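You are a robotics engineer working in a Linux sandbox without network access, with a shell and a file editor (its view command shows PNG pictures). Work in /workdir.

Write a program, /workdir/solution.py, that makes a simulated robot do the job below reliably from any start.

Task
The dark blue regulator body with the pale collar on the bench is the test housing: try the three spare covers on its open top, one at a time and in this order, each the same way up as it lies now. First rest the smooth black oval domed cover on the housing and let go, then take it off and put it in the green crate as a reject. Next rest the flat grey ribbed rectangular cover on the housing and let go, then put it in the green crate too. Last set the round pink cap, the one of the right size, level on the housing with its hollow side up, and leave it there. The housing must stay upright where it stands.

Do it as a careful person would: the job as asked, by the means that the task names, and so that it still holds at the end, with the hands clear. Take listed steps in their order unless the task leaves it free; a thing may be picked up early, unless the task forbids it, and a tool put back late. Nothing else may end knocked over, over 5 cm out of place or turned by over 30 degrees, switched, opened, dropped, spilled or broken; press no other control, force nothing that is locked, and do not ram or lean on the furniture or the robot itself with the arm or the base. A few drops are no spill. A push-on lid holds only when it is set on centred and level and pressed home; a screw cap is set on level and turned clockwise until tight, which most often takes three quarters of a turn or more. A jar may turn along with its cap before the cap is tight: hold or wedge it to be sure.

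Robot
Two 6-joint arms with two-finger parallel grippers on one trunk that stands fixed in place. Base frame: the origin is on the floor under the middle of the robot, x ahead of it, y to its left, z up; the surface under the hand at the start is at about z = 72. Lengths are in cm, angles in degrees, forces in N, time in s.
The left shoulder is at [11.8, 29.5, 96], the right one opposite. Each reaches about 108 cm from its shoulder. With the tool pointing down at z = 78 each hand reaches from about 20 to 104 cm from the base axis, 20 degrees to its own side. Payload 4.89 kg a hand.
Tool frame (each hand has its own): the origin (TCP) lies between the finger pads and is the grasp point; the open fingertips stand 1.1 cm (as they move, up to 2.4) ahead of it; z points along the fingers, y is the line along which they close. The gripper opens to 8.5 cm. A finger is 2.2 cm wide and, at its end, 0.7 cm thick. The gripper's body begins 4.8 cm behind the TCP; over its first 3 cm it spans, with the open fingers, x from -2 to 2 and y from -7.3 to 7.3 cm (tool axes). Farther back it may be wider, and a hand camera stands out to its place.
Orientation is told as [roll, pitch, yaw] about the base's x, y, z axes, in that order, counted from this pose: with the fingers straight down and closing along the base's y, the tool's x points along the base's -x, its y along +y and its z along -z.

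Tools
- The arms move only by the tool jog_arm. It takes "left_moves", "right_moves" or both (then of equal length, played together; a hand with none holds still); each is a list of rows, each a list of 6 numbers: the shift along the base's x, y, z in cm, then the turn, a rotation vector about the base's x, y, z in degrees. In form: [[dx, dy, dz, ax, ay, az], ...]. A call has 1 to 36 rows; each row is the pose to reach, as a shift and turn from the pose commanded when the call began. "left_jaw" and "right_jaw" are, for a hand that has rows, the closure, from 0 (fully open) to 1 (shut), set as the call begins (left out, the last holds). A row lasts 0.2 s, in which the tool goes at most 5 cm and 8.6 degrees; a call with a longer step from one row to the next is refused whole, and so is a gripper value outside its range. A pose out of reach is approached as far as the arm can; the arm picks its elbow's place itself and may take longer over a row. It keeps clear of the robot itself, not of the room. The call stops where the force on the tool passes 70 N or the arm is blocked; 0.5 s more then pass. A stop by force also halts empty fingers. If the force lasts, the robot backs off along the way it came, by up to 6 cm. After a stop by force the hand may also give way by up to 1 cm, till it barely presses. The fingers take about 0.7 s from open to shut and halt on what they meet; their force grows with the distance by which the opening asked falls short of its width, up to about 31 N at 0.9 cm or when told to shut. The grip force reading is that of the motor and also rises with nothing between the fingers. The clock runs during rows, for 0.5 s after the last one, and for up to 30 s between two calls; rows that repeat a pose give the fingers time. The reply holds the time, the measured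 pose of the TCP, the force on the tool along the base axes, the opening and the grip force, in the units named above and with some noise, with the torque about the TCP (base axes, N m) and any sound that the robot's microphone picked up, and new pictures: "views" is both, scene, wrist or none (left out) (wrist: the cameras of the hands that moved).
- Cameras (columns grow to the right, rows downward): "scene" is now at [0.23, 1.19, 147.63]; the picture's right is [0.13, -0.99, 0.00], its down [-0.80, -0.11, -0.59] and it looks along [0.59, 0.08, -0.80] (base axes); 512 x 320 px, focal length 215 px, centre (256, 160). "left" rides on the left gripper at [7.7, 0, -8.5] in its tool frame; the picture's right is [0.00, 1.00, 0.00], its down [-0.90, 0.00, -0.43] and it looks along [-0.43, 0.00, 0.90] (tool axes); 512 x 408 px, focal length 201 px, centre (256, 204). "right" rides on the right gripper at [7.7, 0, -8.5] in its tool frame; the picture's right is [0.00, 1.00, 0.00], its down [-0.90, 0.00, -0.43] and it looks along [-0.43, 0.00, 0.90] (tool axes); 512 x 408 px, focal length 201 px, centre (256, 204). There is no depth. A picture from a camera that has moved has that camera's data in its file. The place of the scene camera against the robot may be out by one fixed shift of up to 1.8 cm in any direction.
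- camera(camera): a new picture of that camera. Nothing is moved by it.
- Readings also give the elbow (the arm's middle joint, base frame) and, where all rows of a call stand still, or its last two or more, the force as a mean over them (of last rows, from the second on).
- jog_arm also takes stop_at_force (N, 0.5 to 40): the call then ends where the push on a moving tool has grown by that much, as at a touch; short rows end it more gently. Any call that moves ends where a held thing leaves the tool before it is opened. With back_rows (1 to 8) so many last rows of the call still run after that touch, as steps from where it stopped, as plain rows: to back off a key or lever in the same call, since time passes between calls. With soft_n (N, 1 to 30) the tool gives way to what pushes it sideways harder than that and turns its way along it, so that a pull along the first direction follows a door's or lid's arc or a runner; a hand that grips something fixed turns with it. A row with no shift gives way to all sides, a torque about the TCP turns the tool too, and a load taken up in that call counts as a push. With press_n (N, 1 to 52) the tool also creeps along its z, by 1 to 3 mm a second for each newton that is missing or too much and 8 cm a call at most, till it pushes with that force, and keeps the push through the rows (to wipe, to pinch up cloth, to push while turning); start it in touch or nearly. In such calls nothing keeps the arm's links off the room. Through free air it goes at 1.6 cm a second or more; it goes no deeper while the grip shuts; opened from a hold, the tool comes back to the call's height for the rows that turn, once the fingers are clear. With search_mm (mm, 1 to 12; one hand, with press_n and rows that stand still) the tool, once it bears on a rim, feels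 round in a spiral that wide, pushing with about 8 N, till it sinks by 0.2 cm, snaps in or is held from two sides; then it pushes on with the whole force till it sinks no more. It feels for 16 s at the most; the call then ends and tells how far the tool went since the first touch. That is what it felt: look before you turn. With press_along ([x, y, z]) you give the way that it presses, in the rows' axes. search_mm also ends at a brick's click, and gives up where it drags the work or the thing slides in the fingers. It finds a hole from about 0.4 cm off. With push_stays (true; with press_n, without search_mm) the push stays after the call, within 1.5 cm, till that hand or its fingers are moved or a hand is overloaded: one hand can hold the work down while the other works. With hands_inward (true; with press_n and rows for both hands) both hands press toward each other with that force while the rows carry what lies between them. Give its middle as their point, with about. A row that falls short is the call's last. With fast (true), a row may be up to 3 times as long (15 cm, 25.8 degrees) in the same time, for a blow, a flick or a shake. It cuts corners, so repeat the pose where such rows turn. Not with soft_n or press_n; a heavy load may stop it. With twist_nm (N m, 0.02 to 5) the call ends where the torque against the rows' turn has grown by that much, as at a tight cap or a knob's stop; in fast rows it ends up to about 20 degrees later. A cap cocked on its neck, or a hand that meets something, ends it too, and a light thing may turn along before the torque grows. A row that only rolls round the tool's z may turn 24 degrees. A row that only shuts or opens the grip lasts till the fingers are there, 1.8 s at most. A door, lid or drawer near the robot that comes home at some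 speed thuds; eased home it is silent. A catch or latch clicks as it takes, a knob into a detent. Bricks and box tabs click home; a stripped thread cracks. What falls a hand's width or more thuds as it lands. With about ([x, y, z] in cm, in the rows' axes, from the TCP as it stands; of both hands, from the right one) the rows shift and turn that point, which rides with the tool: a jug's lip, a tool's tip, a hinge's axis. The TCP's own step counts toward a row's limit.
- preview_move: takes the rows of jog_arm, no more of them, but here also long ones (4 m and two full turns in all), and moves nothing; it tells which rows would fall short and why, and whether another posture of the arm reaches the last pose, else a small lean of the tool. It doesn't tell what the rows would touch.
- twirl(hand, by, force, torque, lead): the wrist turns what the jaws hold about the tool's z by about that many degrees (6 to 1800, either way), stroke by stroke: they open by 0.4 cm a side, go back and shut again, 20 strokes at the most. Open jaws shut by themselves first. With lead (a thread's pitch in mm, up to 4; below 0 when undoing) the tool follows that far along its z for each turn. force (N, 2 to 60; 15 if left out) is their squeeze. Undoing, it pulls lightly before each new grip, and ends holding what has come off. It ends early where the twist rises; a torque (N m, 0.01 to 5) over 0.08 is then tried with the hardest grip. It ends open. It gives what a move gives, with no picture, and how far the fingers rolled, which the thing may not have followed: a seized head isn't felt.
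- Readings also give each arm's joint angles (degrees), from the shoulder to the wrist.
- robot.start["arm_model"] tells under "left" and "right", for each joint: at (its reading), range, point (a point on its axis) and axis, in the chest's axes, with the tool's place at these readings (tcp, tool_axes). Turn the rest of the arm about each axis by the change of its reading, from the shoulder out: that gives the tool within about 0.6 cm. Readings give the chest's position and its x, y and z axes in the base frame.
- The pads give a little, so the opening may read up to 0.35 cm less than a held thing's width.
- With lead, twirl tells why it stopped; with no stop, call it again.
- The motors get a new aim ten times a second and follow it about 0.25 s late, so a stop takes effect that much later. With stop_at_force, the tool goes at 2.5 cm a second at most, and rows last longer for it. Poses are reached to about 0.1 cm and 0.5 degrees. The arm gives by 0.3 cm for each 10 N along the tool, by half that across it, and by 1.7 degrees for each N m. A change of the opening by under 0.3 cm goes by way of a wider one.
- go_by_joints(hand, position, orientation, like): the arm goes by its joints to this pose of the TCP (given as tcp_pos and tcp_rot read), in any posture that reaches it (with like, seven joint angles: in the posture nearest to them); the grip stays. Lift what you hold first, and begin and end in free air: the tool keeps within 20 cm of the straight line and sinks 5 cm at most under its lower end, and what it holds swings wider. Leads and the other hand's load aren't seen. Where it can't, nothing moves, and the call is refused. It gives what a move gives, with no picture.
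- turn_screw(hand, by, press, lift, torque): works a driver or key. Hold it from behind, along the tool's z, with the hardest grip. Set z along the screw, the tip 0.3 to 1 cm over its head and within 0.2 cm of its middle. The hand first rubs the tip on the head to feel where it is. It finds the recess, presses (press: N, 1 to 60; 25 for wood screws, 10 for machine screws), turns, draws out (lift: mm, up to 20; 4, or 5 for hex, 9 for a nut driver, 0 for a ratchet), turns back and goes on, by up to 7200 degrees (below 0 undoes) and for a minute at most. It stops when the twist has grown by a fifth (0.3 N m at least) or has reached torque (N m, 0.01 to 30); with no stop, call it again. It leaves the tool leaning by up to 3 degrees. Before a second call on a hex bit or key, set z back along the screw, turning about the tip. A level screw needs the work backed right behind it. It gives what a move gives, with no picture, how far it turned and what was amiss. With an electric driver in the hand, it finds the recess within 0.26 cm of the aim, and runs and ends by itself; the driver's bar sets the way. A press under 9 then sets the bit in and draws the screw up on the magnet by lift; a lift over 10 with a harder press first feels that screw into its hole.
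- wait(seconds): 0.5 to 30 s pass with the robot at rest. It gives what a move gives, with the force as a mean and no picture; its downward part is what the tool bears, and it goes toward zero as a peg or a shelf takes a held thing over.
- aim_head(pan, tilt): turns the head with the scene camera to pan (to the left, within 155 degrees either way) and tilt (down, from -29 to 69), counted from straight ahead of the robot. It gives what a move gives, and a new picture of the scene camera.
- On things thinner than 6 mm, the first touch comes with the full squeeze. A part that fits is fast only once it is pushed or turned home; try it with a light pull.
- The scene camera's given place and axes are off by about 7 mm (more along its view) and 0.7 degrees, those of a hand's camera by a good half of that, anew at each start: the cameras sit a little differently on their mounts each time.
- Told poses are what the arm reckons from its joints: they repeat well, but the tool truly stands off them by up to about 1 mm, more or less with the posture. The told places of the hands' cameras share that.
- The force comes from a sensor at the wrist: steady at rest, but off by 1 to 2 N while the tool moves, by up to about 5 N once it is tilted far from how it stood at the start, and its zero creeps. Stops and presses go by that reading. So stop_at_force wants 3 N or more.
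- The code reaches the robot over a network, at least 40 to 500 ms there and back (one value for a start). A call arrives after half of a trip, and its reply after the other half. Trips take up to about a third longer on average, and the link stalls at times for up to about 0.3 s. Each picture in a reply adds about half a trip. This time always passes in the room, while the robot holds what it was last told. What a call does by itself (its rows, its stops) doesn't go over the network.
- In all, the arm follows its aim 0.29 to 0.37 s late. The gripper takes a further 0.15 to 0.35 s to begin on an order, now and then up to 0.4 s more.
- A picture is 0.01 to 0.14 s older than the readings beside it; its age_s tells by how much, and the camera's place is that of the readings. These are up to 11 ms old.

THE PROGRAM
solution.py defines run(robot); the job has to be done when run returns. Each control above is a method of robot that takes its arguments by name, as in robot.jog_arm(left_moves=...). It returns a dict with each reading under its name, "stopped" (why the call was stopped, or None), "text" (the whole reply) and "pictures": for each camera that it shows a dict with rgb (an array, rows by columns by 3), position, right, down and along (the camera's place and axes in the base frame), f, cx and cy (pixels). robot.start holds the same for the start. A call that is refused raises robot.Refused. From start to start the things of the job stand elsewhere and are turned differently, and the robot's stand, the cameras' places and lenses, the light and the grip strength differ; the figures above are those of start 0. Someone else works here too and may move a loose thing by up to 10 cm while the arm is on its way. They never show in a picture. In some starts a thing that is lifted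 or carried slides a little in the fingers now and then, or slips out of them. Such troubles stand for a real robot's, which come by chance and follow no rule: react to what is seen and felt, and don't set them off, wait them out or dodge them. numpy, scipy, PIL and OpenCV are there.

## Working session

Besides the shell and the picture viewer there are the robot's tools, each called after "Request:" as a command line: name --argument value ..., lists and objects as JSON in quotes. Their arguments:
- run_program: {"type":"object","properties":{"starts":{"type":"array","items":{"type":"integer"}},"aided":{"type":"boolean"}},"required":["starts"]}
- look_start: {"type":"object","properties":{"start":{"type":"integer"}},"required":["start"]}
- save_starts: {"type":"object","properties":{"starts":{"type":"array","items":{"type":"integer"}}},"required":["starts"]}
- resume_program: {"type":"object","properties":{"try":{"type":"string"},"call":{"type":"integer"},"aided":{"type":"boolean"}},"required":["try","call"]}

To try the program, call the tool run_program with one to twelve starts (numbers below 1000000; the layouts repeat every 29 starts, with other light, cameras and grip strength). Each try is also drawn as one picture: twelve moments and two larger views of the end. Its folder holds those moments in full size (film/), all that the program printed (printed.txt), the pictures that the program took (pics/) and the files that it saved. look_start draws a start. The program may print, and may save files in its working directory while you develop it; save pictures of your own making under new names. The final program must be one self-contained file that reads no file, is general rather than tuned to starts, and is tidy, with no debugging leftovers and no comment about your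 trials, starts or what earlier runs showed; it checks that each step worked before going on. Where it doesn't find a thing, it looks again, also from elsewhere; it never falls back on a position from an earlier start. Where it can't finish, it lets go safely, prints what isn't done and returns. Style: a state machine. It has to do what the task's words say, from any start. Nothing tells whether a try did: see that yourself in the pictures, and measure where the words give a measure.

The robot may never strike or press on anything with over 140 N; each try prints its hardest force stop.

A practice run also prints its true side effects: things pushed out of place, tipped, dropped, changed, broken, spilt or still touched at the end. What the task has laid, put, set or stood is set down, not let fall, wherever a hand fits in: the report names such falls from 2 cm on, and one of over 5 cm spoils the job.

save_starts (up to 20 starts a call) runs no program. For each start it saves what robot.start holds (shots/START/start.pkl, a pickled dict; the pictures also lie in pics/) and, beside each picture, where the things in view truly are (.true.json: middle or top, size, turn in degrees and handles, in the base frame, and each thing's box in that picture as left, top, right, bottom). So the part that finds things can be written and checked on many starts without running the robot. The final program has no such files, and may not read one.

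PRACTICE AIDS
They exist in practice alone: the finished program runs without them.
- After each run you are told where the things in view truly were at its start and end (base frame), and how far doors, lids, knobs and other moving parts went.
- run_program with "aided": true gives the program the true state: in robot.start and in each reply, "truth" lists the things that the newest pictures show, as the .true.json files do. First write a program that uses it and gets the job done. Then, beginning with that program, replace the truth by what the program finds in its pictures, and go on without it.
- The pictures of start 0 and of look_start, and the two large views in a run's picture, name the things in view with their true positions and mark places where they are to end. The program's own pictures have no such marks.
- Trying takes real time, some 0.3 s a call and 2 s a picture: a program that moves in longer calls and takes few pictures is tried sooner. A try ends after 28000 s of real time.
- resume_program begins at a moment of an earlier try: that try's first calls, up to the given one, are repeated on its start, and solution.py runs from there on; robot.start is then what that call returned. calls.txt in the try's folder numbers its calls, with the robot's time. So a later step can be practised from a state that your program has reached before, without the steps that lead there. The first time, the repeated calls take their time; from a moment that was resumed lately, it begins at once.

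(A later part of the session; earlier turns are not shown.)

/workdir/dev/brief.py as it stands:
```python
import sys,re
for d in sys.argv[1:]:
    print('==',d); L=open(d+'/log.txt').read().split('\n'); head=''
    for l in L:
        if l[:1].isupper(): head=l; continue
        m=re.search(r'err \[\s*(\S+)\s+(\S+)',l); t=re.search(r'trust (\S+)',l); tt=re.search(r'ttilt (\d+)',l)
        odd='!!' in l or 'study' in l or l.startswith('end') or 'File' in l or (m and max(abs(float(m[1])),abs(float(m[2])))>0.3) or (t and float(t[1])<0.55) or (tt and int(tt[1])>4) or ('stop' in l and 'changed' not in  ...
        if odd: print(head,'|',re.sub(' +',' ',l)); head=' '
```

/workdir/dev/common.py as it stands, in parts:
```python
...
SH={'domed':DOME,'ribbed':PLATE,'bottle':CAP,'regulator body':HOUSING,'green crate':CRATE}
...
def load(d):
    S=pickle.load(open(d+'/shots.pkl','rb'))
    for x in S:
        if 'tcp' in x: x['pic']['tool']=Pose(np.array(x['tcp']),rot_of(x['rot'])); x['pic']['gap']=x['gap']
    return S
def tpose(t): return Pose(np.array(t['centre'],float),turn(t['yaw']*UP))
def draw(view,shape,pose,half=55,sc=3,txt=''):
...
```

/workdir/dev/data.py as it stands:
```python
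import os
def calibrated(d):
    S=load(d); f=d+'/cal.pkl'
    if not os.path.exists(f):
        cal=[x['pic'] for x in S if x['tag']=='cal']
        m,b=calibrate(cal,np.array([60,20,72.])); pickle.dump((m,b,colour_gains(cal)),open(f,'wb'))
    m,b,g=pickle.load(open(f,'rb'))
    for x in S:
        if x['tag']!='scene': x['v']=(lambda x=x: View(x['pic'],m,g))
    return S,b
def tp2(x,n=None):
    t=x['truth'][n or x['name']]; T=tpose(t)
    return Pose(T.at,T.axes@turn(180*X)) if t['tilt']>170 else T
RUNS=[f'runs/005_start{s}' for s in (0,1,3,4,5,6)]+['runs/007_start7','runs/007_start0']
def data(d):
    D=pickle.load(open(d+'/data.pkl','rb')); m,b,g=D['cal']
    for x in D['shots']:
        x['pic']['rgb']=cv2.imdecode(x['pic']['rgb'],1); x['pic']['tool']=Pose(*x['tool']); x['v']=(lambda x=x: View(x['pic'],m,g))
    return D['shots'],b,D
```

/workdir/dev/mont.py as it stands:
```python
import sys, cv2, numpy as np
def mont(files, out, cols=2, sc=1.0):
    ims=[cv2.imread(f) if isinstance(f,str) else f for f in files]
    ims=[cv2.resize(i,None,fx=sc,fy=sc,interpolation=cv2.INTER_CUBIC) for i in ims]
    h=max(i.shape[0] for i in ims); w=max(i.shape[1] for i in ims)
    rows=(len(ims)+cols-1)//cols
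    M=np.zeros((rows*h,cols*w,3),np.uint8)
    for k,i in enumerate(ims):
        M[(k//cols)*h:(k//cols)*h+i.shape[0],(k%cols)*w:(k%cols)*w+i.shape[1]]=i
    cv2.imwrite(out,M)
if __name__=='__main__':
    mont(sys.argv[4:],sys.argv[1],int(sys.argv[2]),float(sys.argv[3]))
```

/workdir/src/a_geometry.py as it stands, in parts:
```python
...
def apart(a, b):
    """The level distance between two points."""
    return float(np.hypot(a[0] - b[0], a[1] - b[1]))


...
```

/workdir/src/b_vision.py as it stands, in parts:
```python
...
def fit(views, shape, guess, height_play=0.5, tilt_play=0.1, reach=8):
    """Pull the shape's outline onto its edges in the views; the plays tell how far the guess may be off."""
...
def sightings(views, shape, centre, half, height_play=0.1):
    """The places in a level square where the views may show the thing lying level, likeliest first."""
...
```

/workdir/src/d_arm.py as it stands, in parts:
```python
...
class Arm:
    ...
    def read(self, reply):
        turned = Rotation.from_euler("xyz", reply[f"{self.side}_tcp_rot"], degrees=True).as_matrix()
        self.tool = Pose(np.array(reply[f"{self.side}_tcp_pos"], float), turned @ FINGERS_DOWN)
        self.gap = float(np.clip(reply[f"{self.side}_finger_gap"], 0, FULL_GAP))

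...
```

```bash
cd /workdir && python dev/brief.py runs/010_*
```

```text
== runs/010_start0
PICK grey  t=145 call=86 shot=27 |  grip w 4.8 gap 4.79 yaw -60 lean 1 rel [-0.02 0. 1.87]
PICK pink  t=221 call=132 shot=38 |  !! the pink cap was no longer where it had been seen
NEXT pink  t=272 call=169 shot=48 | end t 276.2 cpu 18
== runs/010_start1
TRY_ON grey  t=175 call=96 shot=29 |  stop e tool; the commande [75.12, 16.8, 80.54] [-0.2, -0.5, -1.1] 0.0
  |  !! it slipped out of the fingers
LOCATE grey  t=181 call=99 shot=29 |  study from [73.51 16.95 72.81] 0.84 -> grey ri [73.47 16.91 72.71] tilt 0 trust 0.84 err [-0.03 0.11 0.11] ttilt 0
REJECT grey  t=253 call=144 shot=41 |  stop e tool; the commande [46.0, -21.89, 95.54] [-0.2, -0.2, -0.6] 0.0
  |  !! it slipped out of the fingers
LOCATE grey  t=263 call=148 shot=41 |  study from [ 44.83 -18.48 73.33] 0.87 -> grey ri [ 44.85 -18.49 73.59] tilt 175 trust 0.80 err [0.05 0.01 0.19] ttilt 180
  |  grey ri [ 44.85 -18.49 73.59] tilt 175 trust 0.80 err [0.05 0.01 0.19] ttilt 180
PICK grey  t=279 call=161 shot=46 |  stop orearm on something [45.45, -18.88, 76.58] [0.6, 0.0, -1.9] 8.25
  |  !! a finger met something above the edge of the grey ribbed cover
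LOCATE grey  t=299 call=171 shot=48 |  study from [ 45.02 -18.6 73.42] 0.85 -> grey ri [ 45.05 -18.59 73.54] tilt 176 trust 0.77 err [0.15 0.01 0.14] ttilt 180
  |  grey ri [ 45.05 -18.59 73.54] tilt 176 trust 0.77 err [0.15 0.01 0.14] ttilt 180
PICK grey  t=315 call=184 shot=53 |  stop orearm on something [45.67, -18.95, 76.58] [0.8, -0.3, -1.0] 8.25
  |  !! a finger met something above the edge of the grey ribbed cover
LOCATE grey  t=335 call=194 shot=55 |  study from [ 45.21 -18.76 73.36] 0.86 -> grey ri [ 45.18 -18.77 73.6 ] tilt 175 trust 0.80 err [0.08 0.03 0.2 ] ttilt 180
  |  grey ri [ 45.18 -18.77 73.6 ] tilt 175 trust 0.80 err [0.08 0.03 0.2 ] ttilt 180
PICK grey  t=352 call=207 shot=60 |  stop orearm on something [45.76, -19.17, 77.73] [0.8, 0.2, -0.7] 8.25
  |  !! a finger met something above the edge of the grey ribbed cover
LOCATE grey  t=373 call=217 shot=62 |  study from [ 45.43 -18.94 73.45] 0.82 -> grey ri [ 45.45 -18.93 73.59] tilt 175 trust 0.79 err [0.05 0.07 0.19] ttilt 180
  |  grey ri [ 45.45 -18.93 73.59] tilt 175 trust 0.79 err [0.05 0.07 0.19] ttilt 180
PICK grey  t=390 call=230 shot=67 |  stop orearm on something [46.05, -19.33, 76.57] [0.5, -0.3, -0.5] 8.25
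  |  !! a finger met something above the edge of the grey ribbed cover
LOCATE grey  t=410 call=240 shot=69 |  study from [ 45.61 -19.03 73.42] 0.85 -> grey ri [ 45.6 -19.01 73.56] tilt 175 trust 0.78 err [0.1 0.09 0.16] ttilt 180
  |  grey ri [ 45.6 -19.01 73.56] tilt 175 trust 0.78 err [0.1 0.09 0.16] ttilt 180
PICK grey  t=427 call=253 shot=74 |  stop orearm on something [46.32, -19.51, 76.54] [1.5, -0.3, -0.4] 8.25
  |  !! a finger met something above the edge of the grey ribbed cover
LOCATE grey  t=449 call=264 shot=76 |  study from [ 45.84 -19.1 73.4 ] 0.85 -> grey ri [ 45.83 -19.1 73.57] tilt 175 trust 0.77 err [0.03 0. 0.17] ttilt 180
  |  grey ri [ 45.83 -19.1 73.57] tilt 175 trust 0.77 err [0.03 0. 0.17] ttilt 180
PICK grey  t=466 call=277 shot=81 |  stop orearm on something [46.55, -19.46, 76.41] [1.1, 0.2, -0.1] 8.25
  |  !! a finger met something above the edge of the grey ribbed cover
LOCATE grey  t=490 call=289 shot=83 |  study from [ 46.12 -19.28 73.4 ] 0.84 -> grey ri [ 46.13 -19.27 73.55] tilt 176 trust 0.78 err [0.13 0.03 0.15] ttilt 180
  |  grey ri [ 46.13 -19.27 73.55] tilt 176 trust 0.78 err [0.13 0.03 0.15] ttilt 180
PICK grey  t=509 call=304 shot=88 |  stop orearm on something [45.41, -19.7, 76.55] [0.5, -0.6, 0.0] 8.25
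  |  !! a finger met something above the edge of the grey ribbed cover
GIVE_UP grey  t=528 call=314 shot=90 | end t 541.4 cpu 54
== runs/010_start4
REJECT grey  t=285 call=169 shot=54 |  held grey ri [ 38.2 -35.51 97.52] tilt 1 trust 0.71 err [-0.1 -0.31 0.12] ttilt 1 slid [ 0. -0.34 0. ]
TRY_ON pink  t=334 call=194 shot=60 |  stop e tool; the commande [71.98, 17.6, 80.26] [0.1, 0.0, 0.2] 0.0
  |  !! it slipped out of the fingers
LOCATE pink  t=343 call=198 shot=60 |  study from [65.19 22.77 72.78] 0.75 -> pink ca [65.24 22.66 73.14] tilt 0 trust 0.61 err [-0.06 -0.14 -0.06] ttilt 0
NEXT pink  t=398 call=231 shot=70 | end t 402.4 cpu 27
== runs/010_start5
PICK grey  t=169 call=85 shot=27 |  stop e tool; the commande [55.0, 15.25, 76.7] [0.5, -0.1, -0.3] 0.0
  |  !! it slipped out of the fingers
LOCATE grey  t=194 call=98 shot=29 |  study from [55.02 15.22 72.59] 0.87 -> grey ri [55.01 15.21 72.79] tilt 5 trust 0.78 err [-0.09 -0.09 0.19] ttilt 0
TRY_ON grey  t=233 call=120 shot=36 |  stop e tool; the commande [55.89, 14.38, 85.63] [0.2, -0.2, -0.1] 0.0
  |  !! it slipped out of the fingers
LOCATE grey  t=239 call=123 shot=36 |  study from [54.65 14.61 72.59] 0.9 -> grey ri [54.66 14.63 72.73] tilt 0 trust 0.85 err [-0.14 -0.07 0.13] ttilt 0
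PICK grey  t=253 call=134 shot=41 |  grey ri [54.7 14.65 72.66] tilt 0 trust 0.78 err [-0. 0.05 -1.94] ttilt 10
TRY_ON grey  t=277 call=145 shot=43 |  held grey ri [81.05 16.91 79.07] tilt 0 trust 0.55 err [-0.35 -0.19 0.57] ttilt 11 slid [ 0.29 -0.2 -0. ]
  |  grey ri [81.33 17.17 77.89] tilt 0 trust 0.55 err [-0.37 -0.23 0.79] ttilt 0
REJECT grey  t=314 call=166 shot=48 |  held grey ri [ 37.48 -33.6 97.42] tilt 8 trust 0.74 err [-0.32 0.1 0.42] ttilt 2 slid [0.13 0.05 0. ]
NEXT pink  t=393 call=206 shot=57 | end t 397.5 cpu 27
```

```bash
cd /workdir && grep -m1 -n -i "forearm" runs/010_start1/calls.txt | cut -c1-400; sed -n 168,172p runs/010_start1/calls.txt | cut -c1-200; python - <<'E'
import pickle
st=pickle.load(open('shots/0/start.pkl','rb')); m=st['arm_model']
for k,v in m['left'].items(): print(k,v)
print([ (j['point'],j['axis']) for j in m['right']['joints']], m['right']['tcp'])
E
ls runs/010_start1/film
```

```text
168 291.6 s jog_arm
169 295.1 s jog_arm
170 296.7 s jog_arm
171 299.0 s jog_arm
172 299.3 s preview_move
at [-24.9, -4.81, 0.0, 94.6, 89.78, 90.02, -24.83]
range [[-170.0, 170.0], [-95.0, 112.0], [0.0, 0.0], [2.0, 164.0], [-66.0, 273.0], [-170.0, 170.0], [-175.0, 175.0]]
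point [[6.0, 42.0, 0.0], [11.81, 29.48, 0.0], [11.81, 29.48, 0.0], [3.06, 39.86, 42.35], [38.62, 56.37, 42.49], [43.96, 44.85, 42.49], [53.03, 49.06, 32.49]]
axis [[0.0, 0.0, -1.0], [-0.421, 0.9071, 0.0], [0.0, 0.0, 0.0], [-0.421, 0.9071, 0.0], [0.421, -0.9071, 0.0], [0.9071, 0.421, -0.0002], [0.0003, -0.0002, 1.0]]
slides [False, False, False, False, False, False, False]
tcp [53.03, 49.06, 18.29]
tool_axes [[-1.0, -0.0012, 0.0003], [-0.0012, 1.0, 0.0002], [-0.0003, 0.0002, -1.0]]
00_0s.png
01_26s.png
02_56s.png
03_85s.png
04_109s.png
05_139s.png
06_175s.png
07_223s.png
08_275s.png
09_363s.png
10_454s.png
11_541s.pngTraceback (most recent call last):
  File "<stdin>", line 4, in <module>
KeyError: 'joints'
```

View /workdir/runs/010_start1/film.png

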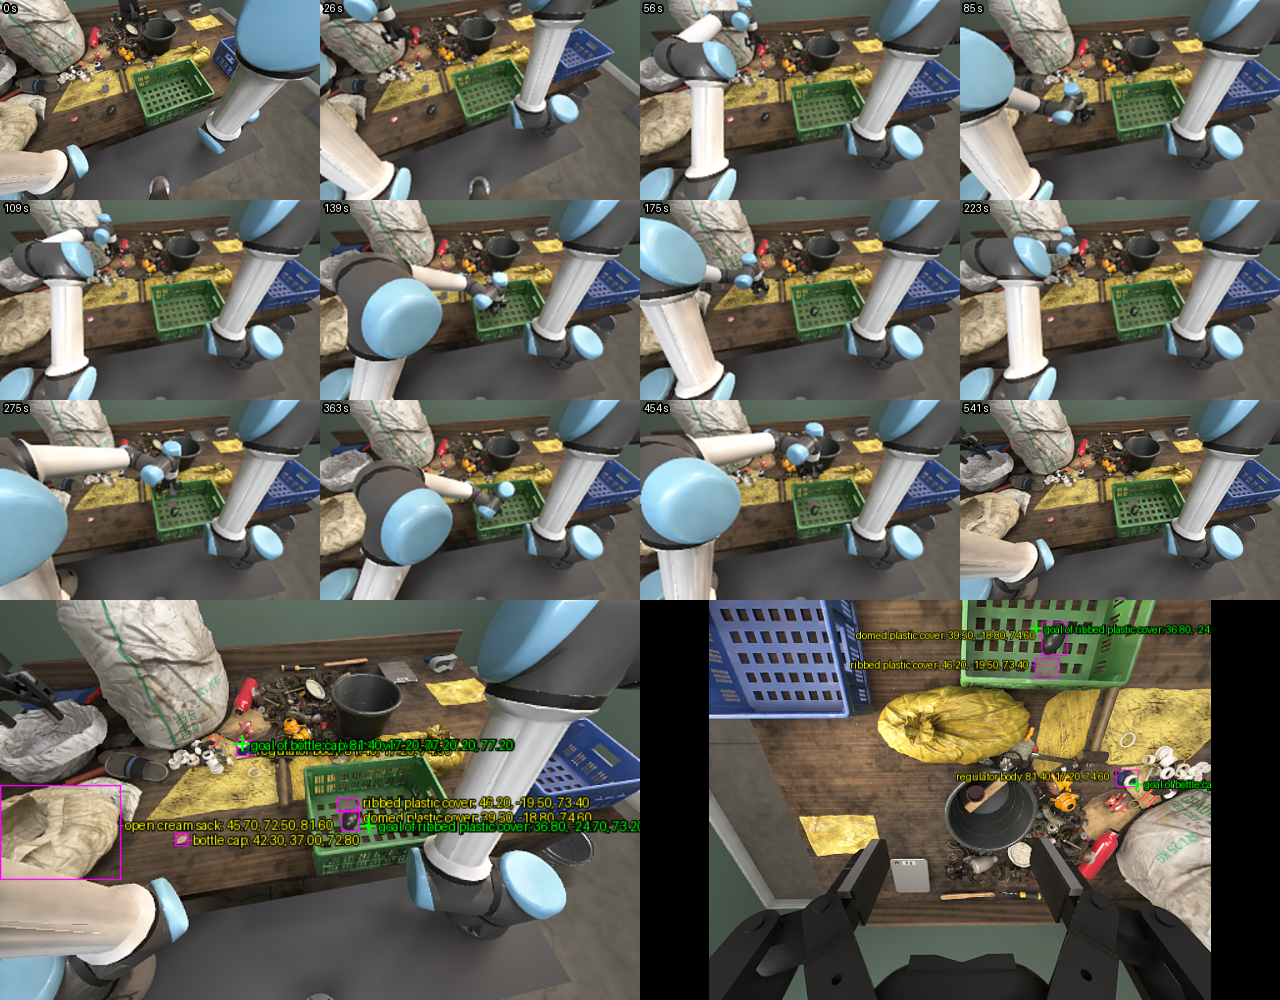

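```bash
cd /workdir && cat > dev/t18.py <<'E'
exec(open('dev/common.py').read())
S,b,D=data('runs/010_start1'); ims=[]
for k in (41,43,44,45,46,47,61):
    x=S[k]; t=x['pic']['tool']; C=tpose(x['truth']['green crate'])
    print(k,x['tag'],t.at,'z',t.axes[:,2],'y',t.axes[:,1],'crate',C.at,x['poses']['green crate'][0])
    if k in(41,46,47): ims.append(x['pic']['rgb'][...,::-1])
mont(ims,'dev/a.png',3)
st=pickle.load(open('shots/0/start.pkl','rb')); m=st['arm_model']['right']; print(m['point'],m['axis'],m['tcp'])
E
python dev/t18.py; grep -rhi -m1 -o ".\{60\}forearm.\{120\}" runs/010_start1/*.txt | head -2; ls runs/010_start1
```

```text
41 locate [ 51.03 -24.42  93.04] z [-0.  0. -1.] y [0. 1. 0.] crate [ 35.5 -24.1  80.5] [ 35.55 -24.01  80.39]
43 locate [ 41.88 -23.48  84.44] z [-0.  0. -1.] y [0. 1. 0.] crate [ 35.5 -24.1  80.5] [ 35.55 -24.01  80.39]
44 locate [ 41.87 -13.51  90.27] z [ 0.  0. -1.] y [0. 1. 0.] crate [ 35.5 -24.1  80.5] [ 35.55 -24.01  80.39]
45 locate [ 31.86 -18.45  84.34] z [ 0.   -0.01 -1.  ] y [ 0.    1.   -0.01] crate [ 35.5 -24.1  80.5] [ 35.55 -24.01  80.39]
46 pick [ 41.83 -18.63  84.37] z [-0.01 -0.   -1.  ] y [-0.04  1.   -0.  ] crate [ 35.5 -24.1  80.5] [ 35.55 -24.01  80.39]
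47 pick [ 44.44 -18.51  77.37] z [ 0.43  0.02 -0.9 ] y [-0.05  1.    0.  ] crate [ 35.5 -24.1  80.5] [ 35.55 -24.01  80.39]
61 pick [ 44.77 -18.8   77.39] z [ 0.42  0.03 -0.91] y [-0.04  1.    0.01] crate [ 35.8 -24.3  80.5] [ 35.55 -24.01  80.39]
[[6.0, -42.0, 0.0], [0.0, -29.57, 0.0], [0.0, -29.57, 0.0], [8.06, -40.23, 42.42], [43.37, -23.2, 41.69], [37.85, -11.76, 41.69], [46.85, -7.42, 31.68]] [[0.0, 0.0, 1.0], [-0.4344, 0.9007, 0.0], [0.0, 0.0, 0.0], [-0.4344, 0.9007, 0.0], [0.4344, -0.9007, 0.0], [-0.9007, -0.4344, 0.0005], [-0.0003, -0.0005, -1.0]] [46.85, -7.43, 17.48]
calls.txt
data.pkl
film
film.png
log.txt
pics
printed.txt
solution.py
```

View /workdir/dev/a.png

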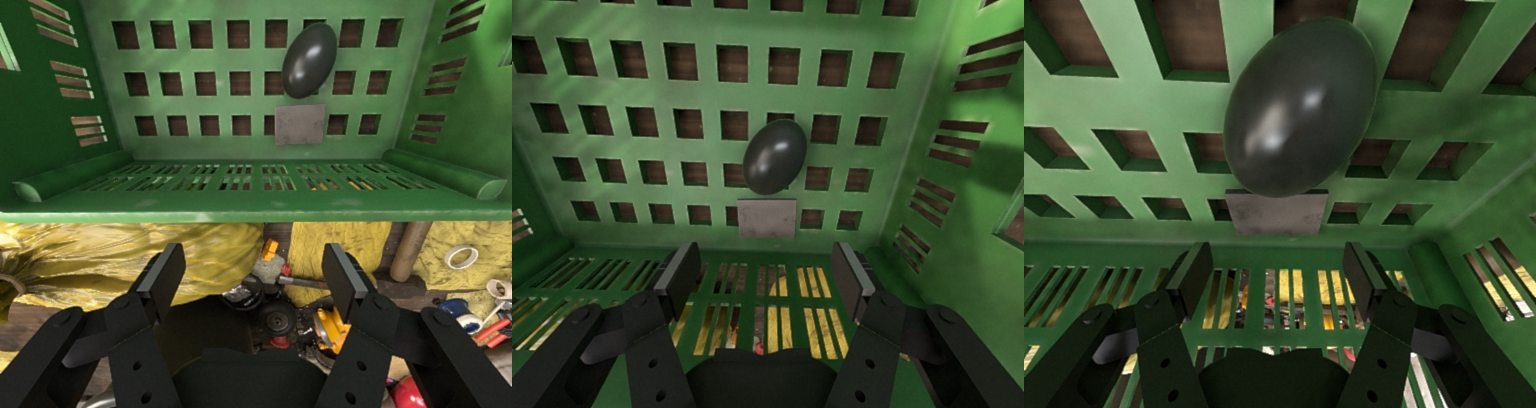

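```bash
cd /workdir && cat > dev/rel.py <<'E'
exec(open('dev/common.py').read())
ims=[]
for r in sys.argv[1:]:
    H=pickle.load(open(r+'/data.pkl','rb'))['relief'].T[::-1,::-1]
    im=cv2.applyColorMap(np.clip((H-71)/14*255,0,255).astype(np.uint8),cv2.COLORMAP_TURBO); im[H<=0]=0; im[H>85]=255; ims.append(im[40:240,40:250])
mont(ims,'dev/a.png',4,2)
E
python dev/rel.py runs/010_*
```

```text
(no output)
```

View /workdir/dev/a.png

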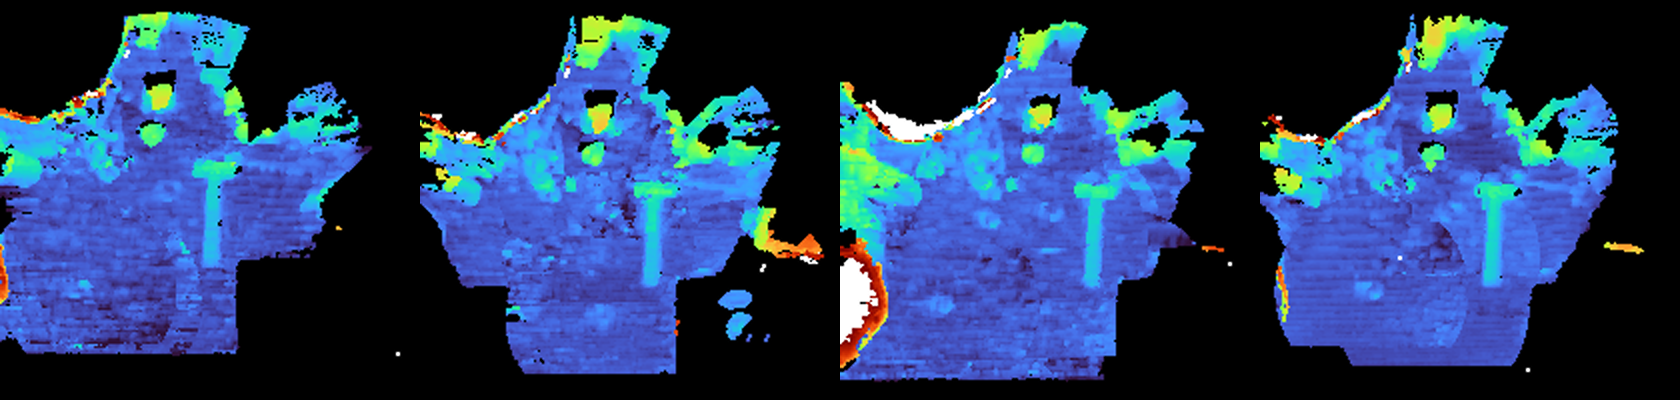

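```bash
cd /workdir && head -12 runs/010_start4/log.txt | cut -c1-110; cat > dev/t19.py <<'E'
exec(open('dev/common.py').read())
S,b,D=data('runs/010_start4'); ims=[]
for k in range(8,36,2):
    x=S[k]; V=[x['v'](),S[k+1]['v']()]; sh=SH['green crate' if k<10 else 'regulator body' if x['tag']=='survey' else 'domed']; n=[n for n in SH if SH[n] is sh][0]; T=tp2(x,n)
    F=sightings(V,sh,T.at,22); print(k,x['tag'],n,x['pic']['tool'].at,[(round(p.trust,2),round(apart(p.at,T.at),1)) for p in F[:2]],round(fit(V,sh,T).trust,2))
    if k in(10,12,14,16): ims.append(draw(V[0],sh,T,50,2.6))
mont(ims,'dev/a.png',4)
E
python dev/t19.py
```

```text
SURVEY black t=0 call=0 shot=0
    housing [81.32 12.1  74.57] tilt 0 trust 0.86 err [-0.08 -0.1  -0.03] ttilt 0
    black d [44.58 11.27 73.52] tilt 0 trust 0.68 err [-0.12 -0.13  0.12] ttilt 0
    grey ri [59.5   7.37 72.55] tilt 0 trust 0.83 err [-0.1  -0.23 -0.05] ttilt 0
    pink ca [44.01 34.59 72.94] tilt 0 trust 0.83 err [-0.09 -0.21  0.14] ttilt 0
    green c [ 35.34 -29.2   80.44] tilt 0 trust 0.81 err [-0.16 -0.1  -0.06] ttilt 0
LOCATE black t=130 call=82 shot=34
    black d [44.56 11.27 73.45] tilt 0 trust 0.81 err [-0.14 -0.13  0.05] ttilt 0
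PICK black t=137 call=87 shot=36
    stop changed by as much a [44.56, 11.34, 73.09] [0.0, -0.2, 0.8] 8.52
    grip w 7.9 gap 8.00 yaw -7 lean 0 rel [-0.05  0.04  0.04]
    black d [44.59 11.28 73.43] tilt 0 trust 0.83 err [-0.11  0.08 -2.37] ttilt 0
8 survey green crate [ 66.97  15.51 106.09] [] 0.77
10 survey regulator body [ 52.96  15.53 106.01] [(0.58, 0.2), (0.07, 4.9)] 0.59
12 survey regulator body [ 67.01  29.54 106.08] [(0.57, 0.2), (0.06, 3.8)] 0.58
14 survey regulator body [ 66.94   1.49 106.08] [(0.72, 0.2), (0.09, 3.8)] 0.74
16 survey regulator body [ 81.04  15.5  106.08] [(0.68, 0.2), (0.04, 3.9)] 0.7
18 survey regulator body [ 49.04  15.46 106.  ] [(0.57, 0.2), (0.08, 5.1)] 0.6
20 survey regulator body [ 84.97  15.52 106.05] [(0.65, 0.2), (0.04, 3.9)] 0.67
22 survey regulator body [ 48.95  43.46 106.02] [(0.08, 6.2)] 0.68
24 survey regulator body [ 85.03  43.44 105.98] [(0.27, 0.3), (0.04, 3.6)] 0.26
26 survey regulator body [ 49.08 -12.55 106.06] [(0.68, 0.3), (0.06, 5.3)] 0.7
28 survey regulator body [ 39.76 -31.51 106.05] [] 0.0
30 survey regulator body [86.34  9.6  94.36] [(0.79, 0.2), (0.03, 4.0)] 0.8
32 survey regulator body [86.34 12.07 82.7 ] [(0.85, 0.1), (0.03, 4.0)] 0.85
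34 locate domed [49.56  8.73 93.09] [(0.81, 0.2), (0.2, 15.7)] 0.82
```

```bash
cd /workdir && ls runs/010_start4/pics | grep scene; cat > dev/t20.py <<'E'
exec(open('dev/common.py').read())
import json
ims=[]
for f in sorted(glob.glob('runs/010_start*/pics/*scene.png')):
    j=json.load(open(f[:-4]+'.json')); 
    if not ims: print(j)
    ims.append(cv2.imread(f))
mont(ims,'dev/a.png',4,0.8)
E
python dev/t20.py
```

```text
000_scene.json
000_scene.png
022_scene.json
022_scene.png
{'position': [0.23, 1.19, 147.63], 'right': [0.1331, -0.9911, 0.0], 'down': [-0.7977, -0.1072, -0.5935], 'along': [0.5882, 0.079, -0.8048], 'f': 215.1, 'cx': 256.0, 'cy': 160.0, 'age_s': 0.044}
```

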